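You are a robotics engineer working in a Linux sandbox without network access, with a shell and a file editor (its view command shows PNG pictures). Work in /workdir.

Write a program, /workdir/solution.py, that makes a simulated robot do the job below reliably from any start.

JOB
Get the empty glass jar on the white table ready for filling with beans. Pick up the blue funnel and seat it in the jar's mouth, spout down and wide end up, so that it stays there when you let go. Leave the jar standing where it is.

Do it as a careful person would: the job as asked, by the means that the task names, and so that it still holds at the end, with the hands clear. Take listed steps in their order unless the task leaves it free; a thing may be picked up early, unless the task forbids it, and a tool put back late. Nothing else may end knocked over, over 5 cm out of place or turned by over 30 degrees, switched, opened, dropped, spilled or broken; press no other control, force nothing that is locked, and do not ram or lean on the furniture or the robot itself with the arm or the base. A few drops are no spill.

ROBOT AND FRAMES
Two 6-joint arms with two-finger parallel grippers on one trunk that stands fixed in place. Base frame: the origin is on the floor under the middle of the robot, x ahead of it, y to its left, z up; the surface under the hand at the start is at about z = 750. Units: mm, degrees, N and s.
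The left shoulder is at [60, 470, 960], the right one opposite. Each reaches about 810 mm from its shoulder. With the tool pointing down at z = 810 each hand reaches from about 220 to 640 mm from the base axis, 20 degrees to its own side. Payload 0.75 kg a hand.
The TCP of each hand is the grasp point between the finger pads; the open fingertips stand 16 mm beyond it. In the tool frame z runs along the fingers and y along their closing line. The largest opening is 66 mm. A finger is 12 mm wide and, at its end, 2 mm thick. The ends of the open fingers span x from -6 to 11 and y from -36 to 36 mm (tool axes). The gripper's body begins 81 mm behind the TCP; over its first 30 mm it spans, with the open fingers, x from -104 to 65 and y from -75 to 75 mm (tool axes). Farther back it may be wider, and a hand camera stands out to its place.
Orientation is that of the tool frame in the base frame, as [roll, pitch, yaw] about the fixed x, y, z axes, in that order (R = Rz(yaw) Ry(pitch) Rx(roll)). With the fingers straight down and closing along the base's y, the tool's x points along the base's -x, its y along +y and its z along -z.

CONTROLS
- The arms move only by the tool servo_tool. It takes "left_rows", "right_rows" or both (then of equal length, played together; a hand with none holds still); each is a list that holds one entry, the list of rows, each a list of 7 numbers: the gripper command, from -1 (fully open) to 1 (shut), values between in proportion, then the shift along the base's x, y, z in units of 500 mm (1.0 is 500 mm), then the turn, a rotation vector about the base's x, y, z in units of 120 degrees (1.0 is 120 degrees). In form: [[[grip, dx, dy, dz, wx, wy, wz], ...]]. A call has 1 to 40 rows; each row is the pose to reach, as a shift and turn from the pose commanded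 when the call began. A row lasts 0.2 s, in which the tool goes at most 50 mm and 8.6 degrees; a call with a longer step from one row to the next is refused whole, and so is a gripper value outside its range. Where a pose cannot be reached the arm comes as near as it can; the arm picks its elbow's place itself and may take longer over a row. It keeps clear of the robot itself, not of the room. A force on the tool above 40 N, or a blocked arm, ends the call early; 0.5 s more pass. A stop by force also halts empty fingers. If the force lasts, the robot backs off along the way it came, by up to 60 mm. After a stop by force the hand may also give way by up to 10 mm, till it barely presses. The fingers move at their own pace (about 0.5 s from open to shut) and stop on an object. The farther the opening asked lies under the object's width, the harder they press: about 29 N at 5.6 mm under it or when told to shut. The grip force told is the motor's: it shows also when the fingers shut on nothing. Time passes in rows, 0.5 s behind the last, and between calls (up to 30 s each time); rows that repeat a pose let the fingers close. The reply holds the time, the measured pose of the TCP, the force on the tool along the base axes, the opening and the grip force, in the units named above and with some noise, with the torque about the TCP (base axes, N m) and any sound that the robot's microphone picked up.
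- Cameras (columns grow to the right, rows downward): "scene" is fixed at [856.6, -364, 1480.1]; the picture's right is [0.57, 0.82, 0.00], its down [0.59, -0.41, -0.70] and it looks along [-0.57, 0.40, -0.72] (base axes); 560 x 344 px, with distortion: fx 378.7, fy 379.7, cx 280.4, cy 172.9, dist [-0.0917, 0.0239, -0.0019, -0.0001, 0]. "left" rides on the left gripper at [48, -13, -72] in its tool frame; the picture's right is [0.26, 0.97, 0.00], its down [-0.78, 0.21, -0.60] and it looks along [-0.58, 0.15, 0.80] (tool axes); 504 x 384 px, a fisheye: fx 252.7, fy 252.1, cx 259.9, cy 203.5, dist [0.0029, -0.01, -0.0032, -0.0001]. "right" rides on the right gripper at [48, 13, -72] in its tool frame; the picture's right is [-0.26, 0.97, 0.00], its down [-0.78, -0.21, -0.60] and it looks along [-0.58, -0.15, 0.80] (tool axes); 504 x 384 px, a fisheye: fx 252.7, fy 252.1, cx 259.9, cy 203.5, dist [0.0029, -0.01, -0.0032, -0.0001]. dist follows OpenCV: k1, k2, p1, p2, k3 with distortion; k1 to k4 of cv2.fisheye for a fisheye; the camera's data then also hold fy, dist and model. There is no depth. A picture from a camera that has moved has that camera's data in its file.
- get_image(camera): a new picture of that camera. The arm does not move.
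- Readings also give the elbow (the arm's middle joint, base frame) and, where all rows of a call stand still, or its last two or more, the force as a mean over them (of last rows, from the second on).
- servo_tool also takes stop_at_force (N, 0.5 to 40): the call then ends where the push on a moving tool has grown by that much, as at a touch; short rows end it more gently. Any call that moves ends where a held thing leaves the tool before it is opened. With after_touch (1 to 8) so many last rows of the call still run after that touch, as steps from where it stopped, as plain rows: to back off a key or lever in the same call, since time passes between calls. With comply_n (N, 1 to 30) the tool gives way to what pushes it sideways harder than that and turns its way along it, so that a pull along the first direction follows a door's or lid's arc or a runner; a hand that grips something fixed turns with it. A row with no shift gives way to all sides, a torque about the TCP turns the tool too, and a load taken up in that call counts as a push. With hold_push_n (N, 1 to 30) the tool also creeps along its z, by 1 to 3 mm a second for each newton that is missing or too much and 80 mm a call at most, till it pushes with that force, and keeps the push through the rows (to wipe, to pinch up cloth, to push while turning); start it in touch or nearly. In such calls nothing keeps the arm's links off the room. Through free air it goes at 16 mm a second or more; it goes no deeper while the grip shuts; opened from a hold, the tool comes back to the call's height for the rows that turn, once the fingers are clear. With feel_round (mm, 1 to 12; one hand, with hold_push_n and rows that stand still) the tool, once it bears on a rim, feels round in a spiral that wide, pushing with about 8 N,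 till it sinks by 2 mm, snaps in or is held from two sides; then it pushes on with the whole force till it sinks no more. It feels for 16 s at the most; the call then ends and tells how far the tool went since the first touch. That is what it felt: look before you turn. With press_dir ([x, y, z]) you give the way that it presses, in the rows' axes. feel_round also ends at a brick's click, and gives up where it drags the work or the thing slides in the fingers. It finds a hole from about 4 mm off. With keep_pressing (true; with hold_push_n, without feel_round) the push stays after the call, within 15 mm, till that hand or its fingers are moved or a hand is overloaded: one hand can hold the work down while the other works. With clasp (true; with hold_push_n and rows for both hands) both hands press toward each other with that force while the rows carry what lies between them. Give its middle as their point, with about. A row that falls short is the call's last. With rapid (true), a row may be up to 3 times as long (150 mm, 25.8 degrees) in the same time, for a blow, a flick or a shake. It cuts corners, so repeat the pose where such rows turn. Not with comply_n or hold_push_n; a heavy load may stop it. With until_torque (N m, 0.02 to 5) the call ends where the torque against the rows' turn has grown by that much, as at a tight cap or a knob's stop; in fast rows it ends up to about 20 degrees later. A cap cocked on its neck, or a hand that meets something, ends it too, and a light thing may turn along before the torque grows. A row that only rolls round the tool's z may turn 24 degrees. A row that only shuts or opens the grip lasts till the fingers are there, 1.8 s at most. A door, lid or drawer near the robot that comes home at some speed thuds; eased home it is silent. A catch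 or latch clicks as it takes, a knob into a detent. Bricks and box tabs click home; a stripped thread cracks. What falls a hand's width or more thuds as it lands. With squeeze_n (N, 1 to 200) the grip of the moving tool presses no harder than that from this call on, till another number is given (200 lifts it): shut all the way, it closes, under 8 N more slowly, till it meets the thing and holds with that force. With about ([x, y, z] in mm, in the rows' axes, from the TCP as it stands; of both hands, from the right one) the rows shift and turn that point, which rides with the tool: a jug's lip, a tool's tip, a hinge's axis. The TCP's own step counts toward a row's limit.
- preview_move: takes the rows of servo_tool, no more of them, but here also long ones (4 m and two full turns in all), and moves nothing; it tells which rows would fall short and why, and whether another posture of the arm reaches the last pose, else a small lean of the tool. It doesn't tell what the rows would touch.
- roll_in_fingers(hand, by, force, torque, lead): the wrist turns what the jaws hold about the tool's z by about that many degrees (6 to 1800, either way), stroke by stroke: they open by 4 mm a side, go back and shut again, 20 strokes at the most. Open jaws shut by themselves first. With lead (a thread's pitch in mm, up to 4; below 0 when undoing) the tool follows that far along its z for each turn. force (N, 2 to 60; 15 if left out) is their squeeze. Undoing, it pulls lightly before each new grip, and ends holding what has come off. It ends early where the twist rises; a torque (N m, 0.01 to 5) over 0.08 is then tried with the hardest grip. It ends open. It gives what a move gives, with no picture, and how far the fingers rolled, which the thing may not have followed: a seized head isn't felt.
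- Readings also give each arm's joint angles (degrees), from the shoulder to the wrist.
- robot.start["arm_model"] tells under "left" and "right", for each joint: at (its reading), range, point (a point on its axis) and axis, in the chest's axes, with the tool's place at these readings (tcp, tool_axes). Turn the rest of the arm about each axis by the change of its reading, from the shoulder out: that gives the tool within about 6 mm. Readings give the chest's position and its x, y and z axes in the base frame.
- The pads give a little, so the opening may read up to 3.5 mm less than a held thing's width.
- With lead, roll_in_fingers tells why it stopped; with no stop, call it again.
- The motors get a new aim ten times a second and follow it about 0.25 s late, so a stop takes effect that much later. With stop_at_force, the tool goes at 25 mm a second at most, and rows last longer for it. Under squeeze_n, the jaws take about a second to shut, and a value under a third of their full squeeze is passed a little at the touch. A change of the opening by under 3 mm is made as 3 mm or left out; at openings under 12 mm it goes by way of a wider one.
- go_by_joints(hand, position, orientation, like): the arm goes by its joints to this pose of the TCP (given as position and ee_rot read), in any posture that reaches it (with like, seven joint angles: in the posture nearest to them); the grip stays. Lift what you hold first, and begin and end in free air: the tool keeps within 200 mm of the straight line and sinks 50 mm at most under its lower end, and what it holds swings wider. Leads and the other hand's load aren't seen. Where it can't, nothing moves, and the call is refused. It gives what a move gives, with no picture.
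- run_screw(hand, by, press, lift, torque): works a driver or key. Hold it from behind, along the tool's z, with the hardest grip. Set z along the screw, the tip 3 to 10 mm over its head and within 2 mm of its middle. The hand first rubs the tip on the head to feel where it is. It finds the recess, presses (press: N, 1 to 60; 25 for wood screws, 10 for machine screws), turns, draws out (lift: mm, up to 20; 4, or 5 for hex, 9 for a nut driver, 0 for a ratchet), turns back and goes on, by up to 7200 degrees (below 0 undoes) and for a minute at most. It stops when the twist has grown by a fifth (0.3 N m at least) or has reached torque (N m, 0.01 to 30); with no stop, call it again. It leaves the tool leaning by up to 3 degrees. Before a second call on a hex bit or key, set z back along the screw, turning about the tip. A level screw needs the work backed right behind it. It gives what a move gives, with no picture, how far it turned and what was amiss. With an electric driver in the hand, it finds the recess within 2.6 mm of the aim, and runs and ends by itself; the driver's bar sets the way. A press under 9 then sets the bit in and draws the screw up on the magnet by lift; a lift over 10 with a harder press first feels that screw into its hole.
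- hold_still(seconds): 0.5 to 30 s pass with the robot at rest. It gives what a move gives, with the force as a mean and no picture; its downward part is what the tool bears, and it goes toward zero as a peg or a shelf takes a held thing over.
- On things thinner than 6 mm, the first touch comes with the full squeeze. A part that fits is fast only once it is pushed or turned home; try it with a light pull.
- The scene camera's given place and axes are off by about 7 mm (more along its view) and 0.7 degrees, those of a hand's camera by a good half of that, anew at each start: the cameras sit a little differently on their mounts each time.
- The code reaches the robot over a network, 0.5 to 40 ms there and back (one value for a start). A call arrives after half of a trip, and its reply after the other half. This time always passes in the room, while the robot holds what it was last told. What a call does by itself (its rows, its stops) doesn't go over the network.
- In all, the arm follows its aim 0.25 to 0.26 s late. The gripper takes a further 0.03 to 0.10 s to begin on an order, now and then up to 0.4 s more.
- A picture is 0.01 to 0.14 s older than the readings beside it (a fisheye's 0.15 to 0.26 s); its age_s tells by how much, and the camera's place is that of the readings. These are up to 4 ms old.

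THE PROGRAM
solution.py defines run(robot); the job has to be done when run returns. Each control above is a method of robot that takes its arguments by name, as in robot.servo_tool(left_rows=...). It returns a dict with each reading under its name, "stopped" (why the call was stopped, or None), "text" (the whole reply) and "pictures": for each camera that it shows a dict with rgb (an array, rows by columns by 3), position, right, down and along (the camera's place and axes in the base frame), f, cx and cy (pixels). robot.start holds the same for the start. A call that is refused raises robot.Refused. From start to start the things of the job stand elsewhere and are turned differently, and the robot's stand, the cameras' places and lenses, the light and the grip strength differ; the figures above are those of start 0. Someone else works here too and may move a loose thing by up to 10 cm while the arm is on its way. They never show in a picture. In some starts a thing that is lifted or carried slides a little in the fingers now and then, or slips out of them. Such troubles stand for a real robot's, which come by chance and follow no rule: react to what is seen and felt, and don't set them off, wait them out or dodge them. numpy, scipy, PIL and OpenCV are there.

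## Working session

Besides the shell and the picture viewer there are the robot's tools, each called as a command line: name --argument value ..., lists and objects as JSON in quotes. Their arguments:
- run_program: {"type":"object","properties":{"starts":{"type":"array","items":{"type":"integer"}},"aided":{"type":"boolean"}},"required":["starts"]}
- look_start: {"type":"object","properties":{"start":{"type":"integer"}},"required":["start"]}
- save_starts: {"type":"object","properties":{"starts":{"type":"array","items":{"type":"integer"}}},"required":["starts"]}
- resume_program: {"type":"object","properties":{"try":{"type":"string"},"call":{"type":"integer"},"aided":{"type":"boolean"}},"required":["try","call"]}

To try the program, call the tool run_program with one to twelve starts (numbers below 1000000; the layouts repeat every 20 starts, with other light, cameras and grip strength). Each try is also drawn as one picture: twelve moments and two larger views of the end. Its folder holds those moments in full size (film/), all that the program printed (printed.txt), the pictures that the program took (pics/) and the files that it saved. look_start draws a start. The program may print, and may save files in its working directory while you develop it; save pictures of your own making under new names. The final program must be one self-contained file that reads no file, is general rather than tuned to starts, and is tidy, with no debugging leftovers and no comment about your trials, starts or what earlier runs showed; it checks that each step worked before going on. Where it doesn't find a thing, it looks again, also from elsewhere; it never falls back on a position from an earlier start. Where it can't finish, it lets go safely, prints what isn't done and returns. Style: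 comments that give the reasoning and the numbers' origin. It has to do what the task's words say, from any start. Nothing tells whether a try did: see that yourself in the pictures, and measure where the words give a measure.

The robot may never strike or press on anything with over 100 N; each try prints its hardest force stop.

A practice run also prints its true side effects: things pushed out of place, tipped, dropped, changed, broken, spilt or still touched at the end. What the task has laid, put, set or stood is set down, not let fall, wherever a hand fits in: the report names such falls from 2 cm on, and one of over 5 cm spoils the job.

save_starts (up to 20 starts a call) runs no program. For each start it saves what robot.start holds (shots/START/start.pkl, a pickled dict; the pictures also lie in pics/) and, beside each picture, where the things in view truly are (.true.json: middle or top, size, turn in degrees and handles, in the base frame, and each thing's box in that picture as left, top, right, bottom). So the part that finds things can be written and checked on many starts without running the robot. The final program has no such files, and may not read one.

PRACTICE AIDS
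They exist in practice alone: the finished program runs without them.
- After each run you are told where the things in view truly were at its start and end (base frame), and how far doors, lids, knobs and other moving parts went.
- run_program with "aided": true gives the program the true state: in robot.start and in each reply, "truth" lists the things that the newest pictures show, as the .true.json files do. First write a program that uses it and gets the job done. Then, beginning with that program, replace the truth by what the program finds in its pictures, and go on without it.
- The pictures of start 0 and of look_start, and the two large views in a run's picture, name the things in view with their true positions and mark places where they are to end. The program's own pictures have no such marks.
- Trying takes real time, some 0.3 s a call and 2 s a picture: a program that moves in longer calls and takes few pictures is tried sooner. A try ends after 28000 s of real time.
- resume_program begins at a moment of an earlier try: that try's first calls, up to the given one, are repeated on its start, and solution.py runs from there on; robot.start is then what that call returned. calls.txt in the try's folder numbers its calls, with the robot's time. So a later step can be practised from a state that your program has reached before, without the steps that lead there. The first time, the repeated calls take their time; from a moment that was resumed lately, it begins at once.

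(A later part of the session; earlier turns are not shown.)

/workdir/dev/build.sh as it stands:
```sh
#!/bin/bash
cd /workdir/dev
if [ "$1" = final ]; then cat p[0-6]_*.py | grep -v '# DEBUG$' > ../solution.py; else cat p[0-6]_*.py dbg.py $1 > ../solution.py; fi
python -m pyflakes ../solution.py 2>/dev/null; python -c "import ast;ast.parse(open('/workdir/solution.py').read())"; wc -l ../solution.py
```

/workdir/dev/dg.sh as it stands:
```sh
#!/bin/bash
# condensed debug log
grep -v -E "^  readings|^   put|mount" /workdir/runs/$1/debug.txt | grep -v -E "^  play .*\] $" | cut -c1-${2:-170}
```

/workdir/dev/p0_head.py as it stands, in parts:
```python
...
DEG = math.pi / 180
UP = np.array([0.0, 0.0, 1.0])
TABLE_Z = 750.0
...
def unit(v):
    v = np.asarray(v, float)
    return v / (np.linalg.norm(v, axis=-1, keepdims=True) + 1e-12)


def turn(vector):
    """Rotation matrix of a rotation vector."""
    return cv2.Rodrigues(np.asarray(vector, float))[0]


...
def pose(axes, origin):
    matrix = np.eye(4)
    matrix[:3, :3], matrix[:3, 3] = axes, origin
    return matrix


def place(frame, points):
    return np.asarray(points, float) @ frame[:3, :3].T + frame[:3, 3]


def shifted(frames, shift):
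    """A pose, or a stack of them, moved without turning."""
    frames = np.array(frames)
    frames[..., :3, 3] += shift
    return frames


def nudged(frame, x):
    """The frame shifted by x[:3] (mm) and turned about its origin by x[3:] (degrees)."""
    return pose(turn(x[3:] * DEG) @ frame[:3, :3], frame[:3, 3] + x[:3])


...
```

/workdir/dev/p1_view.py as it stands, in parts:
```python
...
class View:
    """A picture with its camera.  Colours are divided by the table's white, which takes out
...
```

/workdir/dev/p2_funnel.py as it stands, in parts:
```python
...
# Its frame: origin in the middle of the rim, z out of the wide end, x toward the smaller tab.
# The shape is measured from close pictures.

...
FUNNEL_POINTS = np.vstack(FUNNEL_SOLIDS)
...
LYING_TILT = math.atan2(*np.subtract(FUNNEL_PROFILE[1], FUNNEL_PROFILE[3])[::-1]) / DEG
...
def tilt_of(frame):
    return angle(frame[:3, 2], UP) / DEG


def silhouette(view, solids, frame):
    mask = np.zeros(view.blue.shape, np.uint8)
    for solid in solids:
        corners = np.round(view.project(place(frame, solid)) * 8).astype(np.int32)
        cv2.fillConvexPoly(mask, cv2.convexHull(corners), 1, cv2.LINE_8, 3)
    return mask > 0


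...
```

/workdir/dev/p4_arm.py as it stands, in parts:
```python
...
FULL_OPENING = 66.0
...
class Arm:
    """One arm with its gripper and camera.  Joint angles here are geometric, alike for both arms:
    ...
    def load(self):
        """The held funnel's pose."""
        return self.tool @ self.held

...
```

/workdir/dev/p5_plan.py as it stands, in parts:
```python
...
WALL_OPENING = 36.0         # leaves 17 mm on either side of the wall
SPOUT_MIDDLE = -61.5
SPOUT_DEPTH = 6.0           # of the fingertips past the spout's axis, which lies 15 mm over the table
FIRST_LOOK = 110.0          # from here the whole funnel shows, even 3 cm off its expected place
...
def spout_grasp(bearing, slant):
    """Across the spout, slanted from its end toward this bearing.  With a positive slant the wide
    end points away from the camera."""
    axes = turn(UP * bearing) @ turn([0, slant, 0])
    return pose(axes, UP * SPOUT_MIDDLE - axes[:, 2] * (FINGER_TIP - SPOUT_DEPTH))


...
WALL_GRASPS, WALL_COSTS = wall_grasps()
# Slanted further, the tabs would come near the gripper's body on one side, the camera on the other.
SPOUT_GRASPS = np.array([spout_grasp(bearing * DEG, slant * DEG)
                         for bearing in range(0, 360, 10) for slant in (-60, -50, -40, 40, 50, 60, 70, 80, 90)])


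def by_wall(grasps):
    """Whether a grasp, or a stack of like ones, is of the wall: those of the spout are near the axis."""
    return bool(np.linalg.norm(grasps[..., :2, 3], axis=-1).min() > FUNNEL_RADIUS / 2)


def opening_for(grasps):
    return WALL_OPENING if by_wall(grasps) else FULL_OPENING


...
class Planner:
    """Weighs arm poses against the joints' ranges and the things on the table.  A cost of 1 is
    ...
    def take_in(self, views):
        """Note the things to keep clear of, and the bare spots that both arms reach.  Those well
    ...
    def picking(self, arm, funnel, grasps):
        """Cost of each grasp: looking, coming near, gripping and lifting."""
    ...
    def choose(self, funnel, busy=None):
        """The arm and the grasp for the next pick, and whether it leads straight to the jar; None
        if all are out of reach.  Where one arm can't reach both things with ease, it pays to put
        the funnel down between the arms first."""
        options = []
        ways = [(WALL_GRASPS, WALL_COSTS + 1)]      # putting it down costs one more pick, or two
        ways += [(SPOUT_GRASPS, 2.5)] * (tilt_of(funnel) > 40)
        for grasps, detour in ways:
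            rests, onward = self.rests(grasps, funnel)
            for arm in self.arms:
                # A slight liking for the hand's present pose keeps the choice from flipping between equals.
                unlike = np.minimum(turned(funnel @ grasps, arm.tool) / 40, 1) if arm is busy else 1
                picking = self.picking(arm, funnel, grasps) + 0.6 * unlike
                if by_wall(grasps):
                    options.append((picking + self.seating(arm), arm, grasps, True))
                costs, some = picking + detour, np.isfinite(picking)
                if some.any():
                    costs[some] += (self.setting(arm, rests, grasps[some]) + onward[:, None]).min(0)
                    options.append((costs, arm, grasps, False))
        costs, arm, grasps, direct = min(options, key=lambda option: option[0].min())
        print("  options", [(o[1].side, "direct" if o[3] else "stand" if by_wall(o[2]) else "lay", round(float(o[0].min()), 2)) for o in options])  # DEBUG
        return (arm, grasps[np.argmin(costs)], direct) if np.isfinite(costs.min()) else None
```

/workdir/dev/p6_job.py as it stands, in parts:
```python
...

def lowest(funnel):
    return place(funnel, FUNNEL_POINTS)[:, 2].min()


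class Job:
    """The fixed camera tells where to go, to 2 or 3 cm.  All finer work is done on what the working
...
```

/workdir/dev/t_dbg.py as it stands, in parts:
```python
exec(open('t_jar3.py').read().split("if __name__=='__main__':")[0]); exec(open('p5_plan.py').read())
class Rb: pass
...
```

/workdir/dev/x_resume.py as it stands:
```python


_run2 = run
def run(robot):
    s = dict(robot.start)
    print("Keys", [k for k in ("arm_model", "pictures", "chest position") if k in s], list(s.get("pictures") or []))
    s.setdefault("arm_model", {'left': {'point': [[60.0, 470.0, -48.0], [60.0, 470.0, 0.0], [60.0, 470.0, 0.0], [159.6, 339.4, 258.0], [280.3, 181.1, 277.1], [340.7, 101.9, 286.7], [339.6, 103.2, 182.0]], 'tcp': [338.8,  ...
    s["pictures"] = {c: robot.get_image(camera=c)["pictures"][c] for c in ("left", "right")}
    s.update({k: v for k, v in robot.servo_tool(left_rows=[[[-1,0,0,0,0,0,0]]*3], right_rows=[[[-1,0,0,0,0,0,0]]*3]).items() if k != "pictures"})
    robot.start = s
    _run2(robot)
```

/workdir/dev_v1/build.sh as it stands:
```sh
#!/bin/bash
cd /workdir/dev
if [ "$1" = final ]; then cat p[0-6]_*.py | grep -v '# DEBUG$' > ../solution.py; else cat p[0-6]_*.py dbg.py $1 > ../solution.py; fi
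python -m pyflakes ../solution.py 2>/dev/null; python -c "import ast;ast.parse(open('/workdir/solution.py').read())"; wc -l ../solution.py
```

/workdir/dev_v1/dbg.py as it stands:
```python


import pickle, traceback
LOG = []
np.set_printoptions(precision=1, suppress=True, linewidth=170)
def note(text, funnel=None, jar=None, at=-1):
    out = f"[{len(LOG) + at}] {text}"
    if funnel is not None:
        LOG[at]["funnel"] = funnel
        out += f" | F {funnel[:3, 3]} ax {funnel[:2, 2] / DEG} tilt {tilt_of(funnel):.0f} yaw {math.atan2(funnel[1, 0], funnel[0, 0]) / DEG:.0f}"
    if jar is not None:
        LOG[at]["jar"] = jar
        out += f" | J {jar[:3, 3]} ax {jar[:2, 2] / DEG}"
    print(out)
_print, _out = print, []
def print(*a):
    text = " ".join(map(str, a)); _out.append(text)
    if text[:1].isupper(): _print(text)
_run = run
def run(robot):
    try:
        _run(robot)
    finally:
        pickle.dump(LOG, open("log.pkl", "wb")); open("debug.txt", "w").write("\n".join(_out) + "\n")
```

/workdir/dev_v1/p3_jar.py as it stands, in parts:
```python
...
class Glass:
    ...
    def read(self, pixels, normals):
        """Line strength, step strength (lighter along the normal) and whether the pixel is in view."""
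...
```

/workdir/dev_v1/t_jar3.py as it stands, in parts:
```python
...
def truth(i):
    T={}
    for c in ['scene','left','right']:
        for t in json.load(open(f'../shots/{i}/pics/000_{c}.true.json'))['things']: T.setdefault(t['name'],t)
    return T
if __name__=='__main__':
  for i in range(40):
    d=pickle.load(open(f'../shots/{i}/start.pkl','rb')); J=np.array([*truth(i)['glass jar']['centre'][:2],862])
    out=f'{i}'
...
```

run_program --starts '[16,17,19,20,21,22]' --aided true

```text
start 16: the program ran to its end; ended at 484 s after 375 calls; force stops 0; side effects: none; picture: runs/013_start16/film.png
truly, at the start (base frame, mm): funnel middle [455.0, 133.0, 786.0], turned -91.0 degrees; glass jar middle [407.0, -256.0, 806.0], turned -61.0 degrees
truly, at the end (base frame, mm): funnel middle [402.0, -255.0, 855.0], turned -17.0 degrees; jar top [407.0, -256.0, 756.0], turned -61.0 degrees; sponge middle [315.0, 566.0, 766.0]; bowl middle [475.0, 565.0, 779.0], turned -90.0 degrees; glass stopper middle [502.0, -413.0, 772.0], turned -90.0 degrees; glass jar middle [407.0, -256.0, 806.0], turned -61.0 degrees; kitchen scale middle [419.0, -746.0, 759.0], turned -92.0 degrees; flour scoop middle [192.0, -745.0, 771.0], turned -10.0 degrees
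truly, parts that move: kitchen scale tare button slides from 0 (shut) to 2 (open) mm: -0 at the start, -0 to -0 on the way, -0 at the end
Looking again: the funnel is not where it was a moment ago
Dropped from [540.  20.] to [325.0, 17.0, 777.0] tilt 61 yaw 38.0
Looking again: practice drop
Dropped from [520.  40.] to [375.0, 71.0, 777.0] tilt 61 yaw -128.0
Looking again: practice drop
Dropped from [480.  80.] to [308.0, 127.0, 786.0] tilt 180 yaw -140.0
Looking again: practice drop
Dropped from [ 380. -120.] to [320.0, -107.0, 778.0] tilt 53 yaw -19.0
Looking again: practice drop
The funnel sits in the jar's mouth.

start 17: the program ran to its end; ended at 293 s after 235 calls; force stops 0; side effects: none; picture: runs/013_start17/film.png
truly, at the start (base frame, mm): funnel middle [302.0, 118.0, 786.0], turned 164.0 degrees; jar top [386.0, -156.0, 756.0], turned -130.0 degrees; glass jar middle [386.0, -156.0, 806.0], turned -130.0 degrees; bowl middle [586.0, -135.0, 779.0], turned -90.0 degrees; glass stopper middle [602.0, -413.0, 772.0], turned -90.0 degrees
truly, at the end (base frame, mm): funnel middle [383.0, -159.0, 856.0], turned 47.0 degrees; jar top [386.0, -156.0, 756.0], turned -130.0 degrees; sponge middle [415.0, 566.0, 766.0]; bowl middle [575.0, 565.0, 779.0], turned -90.0 degrees; flour scoop middle [292.0, -745.0, 771.0], turned -10.0 degrees; glass jar middle [386.0, -156.0, 806.0], turned -130.0 degrees; glass stopper middle [602.0, -413.0, 772.0], turned -90.0 degrees
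Looking again: the funnel is not where it was a moment ago
Dropped from [540.  80.] to [454.0, -7.0, 777.0] tilt 61 yaw 73.0
Looking again: practice drop
Dropped from [460.  80.] to [448.0, -18.0, 777.0] tilt 61 yaw 50.0
Looking again: practice drop
Dropped from [420. 120.] to [422.0, 63.0, 786.0] tilt 180 yaw -65.0
Looking again: practice drop
Dropped from [440. 160.] to [338.0, 58.0, 777.0] tilt 61 yaw 29.0
Looking again: practice drop
The funnel sits in the jar's mouth.

start 19: the program ran to its end; ended at 509 s after 355 calls; force stops 0; side effects: none; picture: runs/013_start19/film.png
truly, at the start (base frame, mm): funnel middle [347.0, -103.0, 786.0], turned 112.0 degrees; bowl middle [475.0, 565.0, 779.0], turned -90.0 degrees; sponge middle [315.0, 566.0, 766.0]; glass jar middle [377.0, -273.0, 806.0], turned -129.0 degrees; glass stopper middle [502.0, -413.0, 772.0], turned -90.0 degrees
truly, at the end (base frame, mm): funnel middle [381.0, -276.0, 856.0], turned 133.0 degrees; sponge middle [315.0, 566.0, 766.0]; glass jar middle [377.0, -273.0, 806.0], turned -129.0 degrees; bowl middle [475.0, 565.0, 779.0], turned -90.0 degrees; glass stopper middle [502.0, -413.0, 772.0], turned -90.0 degrees; flour scoop middle [192.0, -745.0, 771.0], turned -10.0 degrees; kitchen scale middle [419.0, -746.0, 759.0], turned -92.0 degrees; kitchen scale tare button middle [332.0, -798.0, 769.0], slid to -0.0 (shut 0.0, open 2.0)
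truly, parts that move: kitchen scale tare button slides from 0 (shut) to 2 (open) mm: -0 at the start, -0 to -0 on the way, -0 at the end
Dropped from [440. -80.] to [599.0, -30.0, 786.0] tilt 180 yaw 94.0
Looking again: practice drop
Looking again: the right arm was stopped: stopped in row 8 (right hand): the held thing left the tool; the commanded pose is now the measured one
Looking again: the funnel is not in the fingers
Looking again: the funnel is not where it was a moment ago
Dropped from [400. 100.] to [413.0, -136.0, 777.0] tilt 61 yaw -169.0
Looking again: practice drop
Dropped from [360.  40.] to [348.0, 10.0, 777.0] tilt 61 yaw 21.0
Looking again: practice drop
Dropped from [ 480. -100.] to [461.0, -161.0, 777.0] tilt 61 yaw 144.0
Looking again: practice drop
Looking again: no grasp of the funnel is within reach
Looking again: no grasp of the funnel is within reach
Looking again: no grasp of the funnel is within reach
Looking again: no grasp of the funnel is within reach
Looking again: no grasp of the funnel is within reach
Looking again: no grasp of the funnel is within reach
Looking again: no grasp of the funnel is within reach
Looking again: no grasp of the funnel is within reach
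The funnel sits in the jar's mouth.

start 20: the program ran to its end; ended at 685 s after 438 calls; force stops 0; side effects: funnel tipped; picture: runs/013_start20/film.png
truly, at the start (base frame, mm): funnel middle [512.0, 107.0, 786.0], turned -13.0 degrees; glass jar middle [482.0, -170.0, 806.0], turned 25.0 degrees
truly, at the end (base frame, mm): funnel middle [383.0, -255.0, 777.0], turned 160.0 degrees; jar top [482.0, -170.0, 756.0], turned 25.0 degrees; sponge middle [365.0, 566.0, 766.0]; bowl middle [525.0, 565.0, 779.0], turned -90.0 degrees; glass stopper middle [552.0, -413.0, 772.0], turned -90.0 degrees; flour scoop middle [242.0, -745.0, 771.0], turned -10.0 degrees; kitchen scale middle [469.0, -746.0, 759.0], turned -92.0 degrees; kitchen scale tare button middle [382.0, -798.0, 769.0], slid to -0.0 (shut 0.0, open 2.0); glass jar middle [482.0, -170.0, 806.0], turned 25.0 degrees
truly, parts that move: kitchen scale tare button slides from 0 (shut) to 2 (open) mm: -0 at the start, -0 to -0 on the way, -0 at the end
Dropped from [400. 160.] to [383.0, 53.0, 777.0] tilt 61 yaw -35.0
Looking again: practice drop
Dropped from [440. 100.] to [428.0, -26.0, 777.0] tilt 61 yaw -131.0
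Looking again: practice drop
Dropped from [ 380. -280.] to [383.0, -255.0, 777.0] tilt 61 yaw 160.0
Looking again: practice drop
Looking again: no grasp of the funnel is within reach
Looking again: the funnel is not where it was seen
Looking again: no grasp of the funnel is within reach
Looking again: no grasp of the funnel is within reach
Looking again: no grasp of the funnel is within reach
Looking again: the funnel is not where it was seen
Looking again: no grasp of the funnel is within reach
Looking again: no grasp of the funnel is within reach
Looking again: no grasp of the funnel is within reach
Looking again: the funnel is not where it was seen
Looking again: the funnel is not where it was seen
Looking again: no grasp of the funnel is within reach
Looking again: no grasp of the funnel is within reach
Looking again: no grasp of the funnel is within reach
Looking again: no grasp of the funnel is within reach
Looking again: no grasp of the funnel is within reach
Looking again: no grasp of the funnel is within reach
Looking again: no grasp of the funnel is within reach
Looking again: no grasp of the funnel is within reach
Looking again: no grasp of the funnel is within reach
Not done: the funnel does not sit in the jar.

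start 21: the program ran to its end; ended at 1076 s after 533 calls; force stops 0; side effects: funnel tipped; picture: runs/013_start21/film.png
truly, at the start (base frame, mm): funnel middle [345.0, 0.0, 786.0], turned 61.0 degrees; jar top [410.0, -179.0, 756.0], turned -139.0 degrees; glass jar middle [410.0, -179.0, 806.0], turned -139.0 degrees; bowl middle [571.0, -185.0, 779.0], turned -90.0 degrees; glass stopper middle [552.0, -463.0, 772.0], turned -90.0 degrees
truly, at the end (base frame, mm): funnel middle [622.0, -5.0, 777.0], turned -125.0 degrees; sponge middle [365.0, 516.0, 766.0]; glass stopper middle [552.0, -463.0, 772.0], turned -90.0 degrees; glass jar middle [410.0, -179.0, 806.0], turned -139.0 degrees; flour scoop middle [242.0, -795.0, 771.0], turned -10.0 degrees
Dropped from [440.   0.] to [404.0, -50.0, 777.0] tilt 61 yaw 109.0
Looking again: practice drop
Dropped from [500.   0.] to [622.0, -5.0, 777.0] tilt 61 yaw -125.0
Looking again: practice drop
Looking again: no camera shows the funnel where it can be grasped
Looking again: no grasp of the funnel is within reach
Looking again: no grasp of the funnel is within reach
Looking again: no camera shows the funnel where it can be grasped
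Looking again: no grasp of the funnel is within reach
Looking again: no grasp of the funnel is within reach
Looking again: no grasp of the funnel is within reach
Looking again: no camera shows the funnel where it can be grasped
Looking again: no grasp of the funnel is within reach
Looking again: no grasp of the funnel is within reach
Looking again: no grasp of the funnel is within reach
Looking again: no grasp of the funnel is within reach
Looking again: no grasp of the funnel is within reach
Looking again: no camera shows the funnel where it can be grasped
Looking again: no grasp of the funnel is within reach
Looking again: no grasp of the funnel is within reach
Looking again: no grasp of the funnel is within reach
Looking again: no grasp of the funnel is within reach
Looking again: no grasp of the funnel is within reach
Looking again: no grasp of the funnel is within reach
Looking again: no grasp of the funnel is within reach
Looking again: no grasp of the funnel is within reach
Looking again: no grasp of the funnel is within reach
Looking again: the funnel is not where it was seen
Not done: the funnel does not sit in the jar.

start 22: the program ran to its end; ended at 373 s after 290 calls; force stops 0; side effects: none; picture: runs/013_start22/film.png
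truly, at the start (base frame, mm): funnel middle [604.0, 269.0, 786.0], turned 165.0 degrees; glass jar middle [508.0, -117.0, 806.0], turned -85.0 degrees
truly, at the end (base frame, mm): funnel middle [505.0, -114.0, 856.0], turned -27.0 degrees; jar top [509.0, -117.0, 756.0], turned -85.0 degrees; sponge middle [415.0, 566.0, 766.0]; bowl middle [575.0, 565.0, 779.0], turned -90.0 degrees; flour scoop middle [292.0, -745.0, 771.0], turned -10.0 degrees; glass stopper middle [602.0, -413.0, 772.0], turned -90.0 degrees
Dropped from [480. 100.] to [400.0, 36.0, 777.0] tilt 61 yaw 170.0
Looking again: practice drop
Dropped from [460.  80.] to [261.0, -14.0, 777.0] tilt 61 yaw 92.0
Looking again: practice drop
Looking again: the funnel is not where it was a moment ago
Dropped from [360. -60.] to [339.0, -123.0, 777.0] tilt 61 yaw 144.0
Looking again: practice drop
Dropped from [440. 120.] to [308.0, -313.0, 786.0] tilt 180 yaw -155.0
Looking again: practice drop
The funnel sits in the jar's mouth.
```

```bash
cd /workdir/dev; for s in 20 21 19; do echo "=== $s"; ./dg.sh 013_start$s 200 | awk '/Dropped/{n++; buf=""} {buf=buf"\n"$0} END{print buf}' | head -34; done
```

```text
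=== 20

Dropped from [ 380. -280.] to [383.0, -255.0, 777.0] tilt 61 yaw 160.0
Looking again: practice drop
  find jar [ 489.2 -152.3  862.4] [-0. -0.] 0.49
[92] survey | F [ 402.2 -218.7  804. ] ax [30.3 40.3] tilt 62 yaw 160 | J [ 489.2 -152.3  862.4] ax [-0. -0.]
  options [('left', 'direct', inf), ('right', 'direct', 4.45), ('right', 'stand', 6.12), ('right', 'lay', 5.77)]
  options [('left', 'direct', inf), ('right', 'direct', 4.45), ('right', 'stand', 6.12), ('right', 'lay', 5.77)]
  find jar [ 468.  -169.2  848.9] [-3.6 -1.9] 0.45
[95] first look | F [ 382.8 -225.8  783.7] ax [30.4 39.3] tilt 60 yaw 162
  options [('left', 'direct', inf), ('right', 'direct', inf)]
Looking again: no grasp of the funnel is within reach
  find jar [ 489.1 -152.4  862.4] [-0. -0.] 0.49
[97] survey | F [ 402.9 -216.   800. ] ax [30.8 40.3] tilt 62 yaw 154 | J [ 489.1 -152.4  862.4] ax [-0. -0.]
  options [('left', 'direct', inf), ('right', 'direct', 5.26), ('right', 'stand', 6.75), ('right', 'lay', 5.99)]
  options [('left', 'direct', inf), ('right', 'direct', 5.26), ('right', 'stand', 6.75), ('right', 'lay', 5.99)]
Looking again: the funnel is not where it was seen
  find jar [ 489.2 -152.4  862.4] [-0. -0.] 0.49
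[102] survey | F [ 402.7 -216.7  800.8] ax [30.9 40.3] tilt 62 yaw 154 | J [ 489.2 -152.4  862.4] ax [-0. -0.]
  options [('left', 'direct', inf), ('right', 'direct', 5.22), ('right', 'stand', 6.67), ('right', 'lay', 5.67)]
  options [('left', 'direct', inf), ('right', 'direct', 5.22), ('right', 'stand', 6.67), ('right', 'lay', 5.67)]
  find jar [ 472.7 -169.9  850. ] [ 1.7 -2.1] 0.5
[105] first look | F [ 385.8 -228.3  783. ] ax [33.2 37.3] tilt 61 yaw 159
  options [('left', 'direct', inf), ('right', 'direct', inf)]
Looking again: no grasp of the funnel is within reach
  find jar [ 489.2 -152.4  862.4] [-0. -0.] 0.49
[107] survey | F [ 402.7 -216.5  800.5] ax [30.8 40.4] tilt 62 yaw 154 | J [ 489.2 -152.4  862.4] ax [-0. -0.]
  options [('left', 'direct', inf), ('right', 'direct', 5.23), ('right', 'stand', 6.68), ('right', 'lay', 5.69)]
  options [('left', 'direct', inf), ('right', 'direct', 5.23), ('right', 'stand', 6.68), ('right', 'lay', 5.69)]
  find jar [ 472.7 -169.8  850.1] [ 1.7 -2.1] 0.49
[110] first look | F [ 382.6 -223.7  788.4] ax [-20.2  39. ] tilt 50 yaw 23
  options [('left', 'direct', inf), ('right', 'direct', 1.63), ('right', 'stand', 2.61)]
  find jar None None 0.32
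[112] first look | F [ 388.2 -227.5  786.5] ax [31.9 39.3] tilt 62 yaw -17
  options [('left', 'direct', inf), ('right', 'direct', inf)]
=== 21

Dropped from [500.   0.] to [622.0, -5.0, 777.0] tilt 61 yaw -125.0
Looking again: practice drop
  find jar [ 407.1 -174.2  862. ] [-0.1 -0. ] 0.6
[22] survey | F [646.5 -10.3 788.8] ax [ 48.7 -16.1] tilt 63 yaw -122 | J [ 407.1 -174.2  862. ] ax [-0.1 -0. ]
  options [('left', 'direct', inf), ('right', 'direct', inf)]
  find jar [ 407.1 -174.2  862. ] [-0.1 -0. ] 0.61
  find jar [ 379.  -175.7  848.7] [-1.2 -2.7] 0.48
[26] survey | F [627.  -43.2 803.3] ax [ 43.2 -13.3] tilt 52 yaw 130 | J [ 379.  -175.7  848.7] ax [-1.2 -2.7]
  options [('left', 'direct', inf), ('right', 'direct', inf)]
  find jar [ 403.8 -170.6  858.5] [ 1.7 -1.9] 0.45
[28] survey | F [640.5  -6.8 791.6] ax [ 48.2 -16.1] tilt 63 yaw -123 | J [ 403.8 -170.6  858.5] ax [ 1.7 -1.9]
  options [('left', 'direct', inf), ('right', 'direct', inf)]
  find jar None None 0.32
  find jar [ 407.1 -174.2  862. ] [-0.1 -0. ] 0.62
  find jar [ 410.7 -169.2  872.3] [-0.4 -3. ] 0.51
Looking again: no camera shows the funnel where it can be grasped
  find jar [ 407.1 -174.2  862. ] [-0.1 -0. ] 0.61
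  find jar [ 407.1 -174.2  862. ] [-0.1  0. ] 0.6
  find jar [ 378.6 -175.8  848.7] [-1.3 -2.7] 0.46
[40] survey | F [628.4 -44.  798.8] ax [ 43.5 -16.7] tilt 54 yaw 129 | J [ 378.6 -175.8  848.7] ax [-1.3 -2.7]
  options [('left', 'direct', inf), ('right', 'direct', inf)]
  find jar [ 403.4 -170.1  858.9] [ 1.6 -2. ] 0.47
[42] survey | F [638.6  -6.  792.3] ax [ 49.1 -16.2] tilt 64 yaw -122 | J [ 403.4 -170.1  858.9] ax [ 1.6 -2. ]
  options [('left', 'direct', inf), ('right', 'direct', inf), ('left', 'lay', 6.51)]
  options [('left', 'direct', inf), ('right', 'direct', inf), ('left', 'lay', 6.51)]
[44] first look | F [656.7 -25.5 799.8] ax [ 40.7 -23.6] tilt 55 yaw 49
  options [('left', 'direct', inf), ('right', 'direct', inf)]
Looking again: no grasp of the funnel is within reach
  find jar [ 407.1 -174.2  862. ] [-0.1 -0. ] 0.61
[47] survey | F [656.8 -25.4 800.3] ax [ 41.1 -23.4] tilt 56 yaw 49 | J [ 407.1 -174.2  862. ] ax [-0.1 -0. ]
  options [('left', 'direct', inf), ('right', 'direct', inf)]
  find jar [ 407.1 -174.2  862. ] [-0.1 -0. ] 0.61
  find jar [ 379.2 -175.3  849.4] [-1.3 -2.5] 0.48
=== 19

Dropped from [ 480. -100.] to [461.0, -161.0, 777.0] tilt 61 yaw 144.0
Looking again: practice drop
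  find jar None None 0.32
  find jar None None 0.32
  find jar None None 0.32
[94] survey | F [ 444.9 -196.7  797.1] ax [-17.2 -47.2] tilt 61 yaw 145 | J [ 371.8 -283.2  862.1] ax [0. 0.]
  options [('left', 'direct', inf), ('right', 'direct', 4.82), ('right', 'stand', 6.26)]
  options [('left', 'direct', inf), ('right', 'direct', 4.82), ('right', 'stand', 6.26)]
  find jar [ 373.5 -268.9  859.8] [ 2.6 -1.8] 0.45
[97] first look | F [ 445.3 -184.9  793.1] ax [-18.6 -47. ] tilt 62 yaw 141
  options [('left', 'direct', inf), ('right', 'direct', inf)]
Looking again: no grasp of the funnel is within reach
  find jar [ 372. -283.  862.] [-0.  0.] 0.42
[99] survey | F [ 444.7 -196.9  796.6] ax [-17.4 -47.2] tilt 61 yaw 145 | J [ 372. -283.  862.] ax [-0.  0.]
  options [('left', 'direct', inf), ('right', 'direct', 4.86), ('right', 'stand', 6.31)]
  options [('left', 'direct', inf), ('right', 'direct', 4.86), ('right', 'stand', 6.31)]
  find jar [ 374.4 -269.1  859.6] [ 2.6 -2.3] 0.33
[102] first look | F [ 446.3 -185.   792.9] ax [-17.3 -47. ] tilt 61 yaw 141
  options [('left', 'direct', inf), ('right', 'direct', inf)]
Looking again: no grasp of the funnel is within reach
  find jar [ 372.  -282.9  862.1] [0. 0.] 0.41
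[104] survey | F [ 444.6 -197.1  796.4] ax [-17.2 -47.4] tilt 62 yaw 146 | J [ 372.  -282.9  862.1] ax [0. 0.]
  options [('left', 'direct', inf), ('right', 'direct', 6.73), ('right', 'stand', 8.17)]
  options [('left', 'direct', inf), ('right', 'direct', 6.73), ('right', 'stand', 8.17)]
  find jar [ 383.3 -270.1  869.3] [ 0.4 -3.2] 0.46
[107] first look | F [ 454.  -182.2  804.2] ax [-17.3 -48.3] tilt 64 yaw 143
  options [('left', 'direct', inf), ('right', 'direct', 4.4), ('right', 'stand', 5.85)]
  find jar [ 374.4 -268.4  863.4] [ 2.1 -1.4] 0.38
[109] first look | F [ 445.4 -182.7  794.3] ax [-18.1 -47.1] tilt 62 yaw 141
  options [('left', 'direct', inf), ('right', 'direct', inf)]
Looking again: no grasp of the funnel is within reach
  find jar [ 371.9 -282.9  862. ] [-0.  0.] 0.4
[111] survey | F [ 443.9 -197.3  795.8] ax [-18.2 -47. ] tilt 62 yaw 143 | J [ 371.9 -282.9  862. ] ax [-0.  0.]
```

```bash
cd /workdir/dev; python - <<'E'
s=open('p5_plan.py').read()
s=s.replace('''        options = []
        ways = [''','''        sunk = TABLE_Z - lowest(funnel)     # a camera's error, unless the funnel lies on something
        funnel = shifted(funnel, UP * sunk) if sunk > -30 else funnel
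        options = []
        ways = [''')
open('p5_plan.py','w').write(s)
s=open('p6_job.py').read()
f='''def lowest(funnel):
    return place(funnel, FUNNEL_POINTS)[:, 2].min()


'''
s=s.replace(f,''); open('p6_job.py','w').write(s)
s=open('p2_funnel.py').read()
s=s.replace("def silhouette(",f+"def silhouette("); open('p2_funnel.py','w').write(s)
E
cat > t_cov2.py <<'E'
exec(open('t_jar3.py').read().split("if __name__=='__main__':")[0]); exec(open('p5_plan.py').read())
class Rb: pass
rng=np.random.default_rng(0); cases=[]
for i in range(20):
    d=pickle.load(open(f'../shots/{i}/start.pkl','rb')); T=truth(i); rb=Rb(); rb.start=d
    arms=[Arm(rb,s,dict(d)) for s in('left','right')]
    V=[View(d['pictures'][c]) for c in('scene','left','right')]
    J=pose(np.eye(3),[*T['glass jar']['centre'][:2],862]); P=Planner(arms); P.jar=J; P.take_in(V)
    f=np.array(T['funnel']['centre'][:2]); n=0
    while n<40:
        kind=n%2
        p=f+unit(rng.normal(size=2))*rng.uniform(30,100)+rng.normal(size=2)*20 if kind==0 else f+(J[:2,3]-f)*rng.uniform(0,1)+rng.normal(size=2)*70
        tilt=180 if kind and rng.random()<.15 else LYING_TILT
        ax=turn(UP*rng.uniform(0,6.3))@turn([0,tilt*DEG,0])@turn(UP*rng.uniform(0,6.3))
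        F=pose(ax,[*(p+25*ax[:2,2]),750-(FUNNEL_POINTS@ax[2]).min()]); pts=place(F,FUNNEL_POINTS)
        if F[2,3]>799 or pts[:,0].min()<160 or np.linalg.norm(pts[:,:2]-J[:2,3],axis=1).min()<55 or P.clutter.query(pts[:,:2])[0].min()<5: continue
        F=nudged(F,np.r_[rng.normal(size=3)*7,rng.normal(size=3)*2.5]); F=shifted(F,UP*(750-lowest(F)))
        cases.append((kind,i,P,F)); n+=1
def feas(G,opening=None,sel=None):
    global opening_for
    keep=opening_for
    if opening: opening_for=lambda g:opening
    out=np.array([min(P.picking(a,F,G).min() for a in P.arms) if sel is None or sel[k] else 0 for k,(_,_,P,F) in enumerate(cases)])
    opening_for=keep; return out
K=np.array([c[0] for c in cases])
def rep(name,bad): print(f'{name:40s} moved {bad[K==0].mean():.3f} dropped {bad[K==1].mean():.3f}')
W=~np.isfinite(feas(WALL_GRASPS)); rep('wall',W)
S=~np.isfinite(feas(SPOUT_GRASPS,None,W)); rep('+spout',S)
def sg(sl,step=10): return np.array([spout_grasp(b*DEG,s*DEG) for b in range(0,360,step) for s in sl])
base=(-60,-50,-40,40,50,60,70,80,90)
rep('opening 46',~np.isfinite(feas(SPOUT_GRASPS,46,S)))
rep('slant100',~np.isfinite(feas(sg(base+(100,)),None,S)))
rep('both',~np.isfinite(feas(sg(base+(100,)),46,S)))
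G=sg(base+(100,75,85,65,-70,-80,-90,-100),5); S2=~np.isfinite(feas(G,46,S)); rep('both+neg',S2)
for k in np.flatnonzero(S2):
    kind,i,P,F=cases[k]; d=P.jar[:2,3]-F[:2,3]
    print(kind,i,F[:2,3].round(),'tilt',round(tilt_of(F)),'mouth',round(math.atan2(F[1,2],F[0,2])/DEG),'jar at',round(np.linalg.norm(d)),round(math.atan2(d[1],d[0])/DEG),'shoulders',[round(np.linalg.norm(F[:2,3]-a.shoulder[:2])) for a in P.arms])
print(arms[0].upper,arms[0].fore,arms[0].hand)
E
time python t_cov2.py
```

```text
wall                                     moved 0.100 dropped 0.280
+spout                                   moved 0.022 dropped 0.028
opening 46                               moved 0.013 dropped 0.022
slant100                                 moved 0.013 dropped 0.022
both                                     moved 0.010 dropped 0.018
both+neg                                 moved 0.010 dropped 0.013
0 6 [633.  49.] tilt 60 mouth 20 jar at 243 -130 shoulders [711, 773]
1 6 [663. -30.] tilt 59 mouth -68 jar at 215 -150 shoulders [784, 747]
0 6 [626.  85.] tilt 59 mouth 41 jar at 268 -123 shoulders [684, 792]
1 7 [657.  39.] tilt 55 mouth 11 jar at 141 -133 shoulders [737, 785]
1 10 [601. -36.] tilt 63 mouth 20 jar at 215 -140 shoulders [741, 694]
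0 12 [487. 129.] tilt 58 mouth -158 jar at 117 -145 shoulders [546, 735]
0 12 [506. 127.] tilt 62 mouth -9 jar at 132 -151 shoulders [563, 745]
1 15 [188. -97.] tilt 63 mouth 166 jar at 122 -46 shoulders [581, 395]
1 18 [189. -89.] tilt 59 mouth -177 jar at 167 -28 shoulders [574, 402]
305.8709041409463 300.01821611362203 199.80925904471994
real	0m16.584s
user	0m15.962s
sys	0m0.232s
```

```bash
cd /workdir/dev; grep -n -B22 -A3 "held thing left" ../runs/013_start19/debug.txt | cut -c1-190 | head -50; grep -h "hold match" ../runs/013_*/debug.txt | awk '$6>20' | cut -c1-130 | awk '{ if ($0 ~ /tilt/) print }' | head -0; for s in 16 17 19 22; do echo "== $s"; ./dg.sh 013_start$s 150 | grep -A3 -B1 "close in 0" | grep -E "w (2[0-9]|3[0-9])\.[0-9] slid" ; done
```

```text
32-  find jar [ 371.8 -283.2  862.1] [-0.  0.] 0.49
33-  readings []
34-  readings []
35-  readings [(0.87, 0.08, 177, 741), (0.59, 0.05, 175, 741), (0.46, 0.04, 177, 742)]
36-[12] survey | F [594.1 -23.6 741.4] ax [-2.6  1.3] tilt 177 yaw 93 | J [ 371.8 -283.2  862.1] ax [-0.  0.]
37-  options [('left', 'direct', inf), ('right', 'direct', inf), ('left', 'lay', 5.48), ('right', 'lay', 5.09)]
38-  options [('left', 'direct', inf), ('right', 'direct', inf), ('left', 'lay', 5.48), ('right', 'lay', 5.09)]
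39-  play right t 40.9 n 14 miss [2.6 1.2 0.5] w 65.7 F [-7.9, -10.6, 1.9] q [  50   43   63  -37   40 -122] 
40-  play right t 42.5 n 4 miss [-1.7 -1.8 -0. ] w 65.7 F [2.8, 1.8, 5.5] q [  51   48   71  -55   33 -100] 
41-  readings [(0.75, 0.22, 178, 740), (0.57, 0.17, 179, 740)]
42-[13] first look | F [601.  -38.8 740.2] ax [-1.4  1.1] tilt 178 yaw 92
43-  options [('left', 'direct', inf), ('right', 'direct', inf), ('left', 'lay', 6.33), ('right', 'lay', 4.38)]
44-  play right t 45.3 n 2 miss [-0.7  0.1 -1.9] w 65.7 F [-1.0, -1.0, 5.3] q [  51   48   71  -56   32 -100] 
45-  play right t 46.6 n 3 miss [2.1 0.2 0.1] w 65.7 F [-11.3, -12.2, 4.7] q [ 49  53  67 -59  30 -98] 
46-[15] close in 80 match 0.82 moved [2.2 1.4] | F [602.4 -37.7 741.5] ax [-2.   1.4] tilt 178 yaw 91
47-  play right t 48.3 n 4 miss [-2.4  1.1  0.1] w 65.7 F [-13.2, -14.2, 5.2] q [  48   60   58  -56   32 -101] 
48-[16] close in 42 match 0.77 moved [1.2 0.2] | F [602.5 -36.8 742.1] ax [-1.9  1.3] tilt 178 yaw 91
49-  play right t 49.9 n 4 miss [-1.1 -1.1 -2.4] w 65.7 F [-15.9, -16.6, 5.5] q [  45   69   46  -50   32 -109] 
50-  play right t 50.8 n 1 miss [ 0.8 -0.4  0.5] w 65.7 F [-14.4, -15.1, 6.4] q [  45   69   46  -50   32 -110] 
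51-[17] close in 0 match 0.77 moved [1.9 0.4] | F [602.9 -35.  742.6] ax [-1.9  1.3] tilt 178 yaw 91
52-  play right t 52.3 n 2 miss [-0.1  0.9  0.1] w 30.4 F [-13.6, -17.2, 5.1] q [  45   69   45  -50   32 -110] 
53-[18] hold match 0.88 w 30.4 slid [-0.8 -0.   1.9] [4.4 0.7 4. ] | F [603.8 -34.7 740.7] ax [-2.3  7.1] tilt 172 yaw 91
54:  play right t 55.0 n 11 miss [ -0.3   0.9 -67.8] w 0.0 F [-11.5, -13.0, -1.6] q [  45   62   42  -38   41 -125] stopped in row 8 (right hand): the held thing left the tool; the commanded
55:Looking again: the right arm was stopped: stopped in row 8 (right hand): the held thing left the tool; the commanded pose is now the measured one
56-  play right t 56.7 n 5 miss [  0.5   0.7 -25.3] w 0.0 F [1.8, 0.9, -7.9] q [  45   61   34  -32   50 -133] 
57-  play right t 57.8 n 2 miss [-0.7  1.  -1.1] w 0.0 F [22.2, 24.9, 0.4] q [  45   59   35  -32   49 -133] 
58-Looking again: the funnel is not in the fingers
== 16
[116] hold match 0.84 w 30.5 slid [ 0.4 -1.3 -1. ] [-0.5 -0.6  0.6] | F [299.4 133.2 740.4] ax [2.  2.4] tilt 177 yaw -144
[117] hold match 0.92 w 30.4 slid [ 0.6 -0.  -0.4] [0.  0.4 0.3] | F [302.4 129.3 893.8] ax [1.7 2. ] tilt 177 yaw -144
[118] hold match 0.80 w 30.4 slid [-0.2 -0.   0.3] [-0.  -0.3 -0. ] | F [377.4   0.5 850.7] ax [-14.9 -54.3] tilt 79 yaw -102
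== 17
[66] hold match 0.86 w 29.7 slid [-0.8  3.1  0.6] [-2.7 -1.8 -1.2] | F [429.8  56.4 754.3] ax [-2.2 -3.2] tilt 176 yaw -56
[67] hold match 0.88 w 29.9 slid [ 0.4 -0.2 -0.8] [-0.1  3.3  0.7] | F [429.3  57.1 904.1] ax [-1.4 -0.2] tilt 179 yaw -56
[68] hold match 0.84 w 29.7 slid [ 0.3  0.7 -0. ] [-0.5  0.1 -0.8] | F [295.7 104.1 843.1] ax [-54.4 -14.9] tilt 80 yaw 117
== 19
[18] hold match 0.88 w 30.4 slid [-0.8 -0.   1.9] [4.4 0.7 4. ] | F [603.8 -34.7 740.7] ax [-2.3  7.1] tilt 172 yaw 91
[28] hold match 0.81 w 30.6 slid [-1.   1.8  2.3] [ 0.2 -0.1  0.7] | F [628.  -29.7 741.1] ax [-2.4  2. ] tilt 177 yaw 100
[29] hold match 0.95 w 30.6 slid [ 1.2 -0.3 -1.5] [4.2 3.9 5.4] | F [627.2 -27.8 895.8] ax [-1.2  9.8] tilt 170 yaw 100
[30] hold match 0.64 w 29.2 slid [-2.7 -0.3  1.8] [-3.3  0.3 -2.7] | F [399.7   4.3 834.6] ax [-18.6  53.3] tilt 80 yaw 21
== 22
[100] hold match 0.81 w 30.0 slid [-0.2 -1.6  1.9] [-0.8  0.3  0.6] | F [ 299.5 -322.3  742.5] ax [-0.2 -2.6] tilt 177 yaw -156
[101] hold match 0.80 w 30.0 slid [ 0.8  0.  -1.2] [ 0.7  0.2 -0.5] | F [ 300.7 -323.   896.5] ax [-0.3 -2.9] tilt 177 yaw -155
[102] hold match 0.56 w 29.4 slid [-1.3 -0.3 -0.8] [1.6 1.4 0.7] | F [ 317.9 -121.5  843.5] ax [-13.5  55. ] tilt 82 yaw 24
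```

```bash
cd /workdir/dev; python - <<'E'
s=open('p5_plan.py').read()
s=s.replace("SPOUT_MIDDLE = -61.5\n","SPOUT_MIDDLE = -63.0        # the 12 mm wide fingers then keep off the cone\nSPOUT_OPENING = 48.0        # leaves 10 mm on either side of the spout\n")
s=s.replace("return WALL_OPENING if by_wall(grasps) else FULL_OPENING","return WALL_OPENING if by_wall(grasps) else SPOUT_OPENING")
s=s.replace('''# Slanted further, the tabs would come near the gripper's body on one side, the camera on the other.
SPOUT_GRASPS = np.array([spout_grasp(bearing * DEG, slant * DEG)
                         for bearing in range(0, 360, 10) for slant in (-60, -50, -40, 40, 50, 60, 70, 80, 90)])
''','''# Slanted further, the funnel would leave the picture on one side, and meet the fingers on the other.
SPOUT_GRASPS = np.array([spout_grasp(bearing * DEG, slant * DEG) for bearing in range(0, 360, 10)
                         for slant in (-60, -50, -40, 40, 50, 60, 70, 80, 90, 98)])
''')
open('p5_plan.py','w').write(s)
E
./build.sh x_resume.py; for i in 19 20 21; do grep hold_still ../runs/013_start$i/calls.txt | tail -1; done
```

```text
1308 ../solution.py
227 303.0 s hold_still
211 258.2 s hold_still
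46 68.6 s hold_still
```

resume_program --try "013_start21" --call 46

```text
start 21: the program ran to its end; ended at 637 s after 277 calls; force stops 0; side effects: funnel tipped; picture: runs/014_start21/film.png
truly, at the start (base frame, mm): funnel middle [345.0, 0.0, 786.0], turned 61.0 degrees; jar top [410.0, -179.0, 756.0], turned -139.0 degrees; glass jar middle [410.0, -179.0, 806.0], turned -139.0 degrees; bowl middle [571.0, -185.0, 779.0], turned -90.0 degrees; glass stopper middle [552.0, -463.0, 772.0], turned -90.0 degrees
truly, at the end (base frame, mm): funnel middle [622.0, -5.0, 777.0], turned -125.0 degrees; sponge middle [365.0, 516.0, 766.0]; glass stopper middle [552.0, -463.0, 772.0], turned -90.0 degrees; glass jar middle [410.0, -179.0, 806.0], turned -139.0 degrees; flour scoop middle [242.0, -795.0, 771.0], turned -10.0 degrees
Keys ['arm_model', 'pictures', 'chest position'] []
Looking again: no grasp of the funnel is within reach
Looking again: no grasp of the funnel is within reach
Looking again: no grasp of the funnel is within reach
Looking again: no grasp of the funnel is within reach
Looking again: the funnel is not where it was seen
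Looking again: no grasp of the funnel is within reach
Looking again: no grasp of the funnel is within reach
Looking again: no grasp of the funnel is within reach
Looking again: no grasp of the funnel is within reach
Looking again: no grasp of the funnel is within reach
Looking again: no grasp of the funnel is within reach
Looking again: the funnel is not where it was seen
Looking again: no grasp of the funnel is within reach
Looking again: no grasp of the funnel is within reach
Not done: the funnel does not sit in the jar.
```

resume_program --try "013_start20" --call 211

```text
start 20: the program ran to its end; ended at 356 s after 88 calls; force stops 0; side effects: none; picture: runs/015_start20/film.png
truly, at the start (base frame, mm): funnel middle [512.0, 107.0, 786.0], turned -13.0 degrees; glass jar middle [482.0, -170.0, 806.0], turned 25.0 degrees
truly, at the end (base frame, mm): funnel middle [485.0, -167.0, 856.0], turned -129.0 degrees; jar top [482.0, -170.0, 756.0], turned 25.0 degrees; sponge middle [365.0, 566.0, 766.0]; bowl middle [525.0, 565.0, 779.0], turned -90.0 degrees; glass stopper middle [552.0, -413.0, 772.0], turned -90.0 degrees; flour scoop middle [242.0, -745.0, 771.0], turned -10.0 degrees; glass jar middle [482.0, -170.0, 806.0], turned 25.0 degrees; kitchen scale middle [469.0, -746.0, 759.0], turned -92.0 degrees
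truly, parts that move: kitchen scale tare button slides from 0 (shut) to 2 (open) mm: -0 at the start, -0 to -0 on the way, -0 at the end
Keys ['arm_model', 'pictures', 'chest position'] []
The funnel sits in the jar's mouth.
```

resume_program --try "013_start19" --call 227

```text
start 19: the program ran to its end; ended at 386 s after 65 calls; force stops 0; side effects: none; picture: runs/016_start19/film.png
truly, at the start (base frame, mm): funnel middle [347.0, -103.0, 786.0], turned 112.0 degrees; bowl middle [475.0, 565.0, 779.0], turned -90.0 degrees; sponge middle [315.0, 566.0, 766.0]; glass jar middle [377.0, -273.0, 806.0], turned -129.0 degrees; glass stopper middle [502.0, -413.0, 772.0], turned -90.0 degrees
truly, at the end (base frame, mm): funnel middle [381.0, -273.0, 856.0], turned 134.0 degrees; sponge middle [315.0, 566.0, 766.0]; glass jar middle [377.0, -273.0, 806.0], turned -129.0 degrees; bowl middle [475.0, 565.0, 779.0], turned -90.0 degrees; glass stopper middle [502.0, -413.0, 772.0], turned -90.0 degrees; flour scoop middle [192.0, -745.0, 771.0], turned -10.0 degrees; kitchen scale middle [419.0, -746.0, 759.0], turned -92.0 degrees; kitchen scale tare button middle [332.0, -798.0, 769.0], slid to -0.0 (shut 0.0, open 2.0)
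truly, parts that move: kitchen scale tare button slides from 0 (shut) to 2 (open) mm: -0 at the start, -0 to -0 on the way, -0 at the end
Keys ['arm_model', 'pictures', 'chest position'] []
Looking again: no grasp of the funnel is within reach
The funnel sits in the jar's mouth.
```

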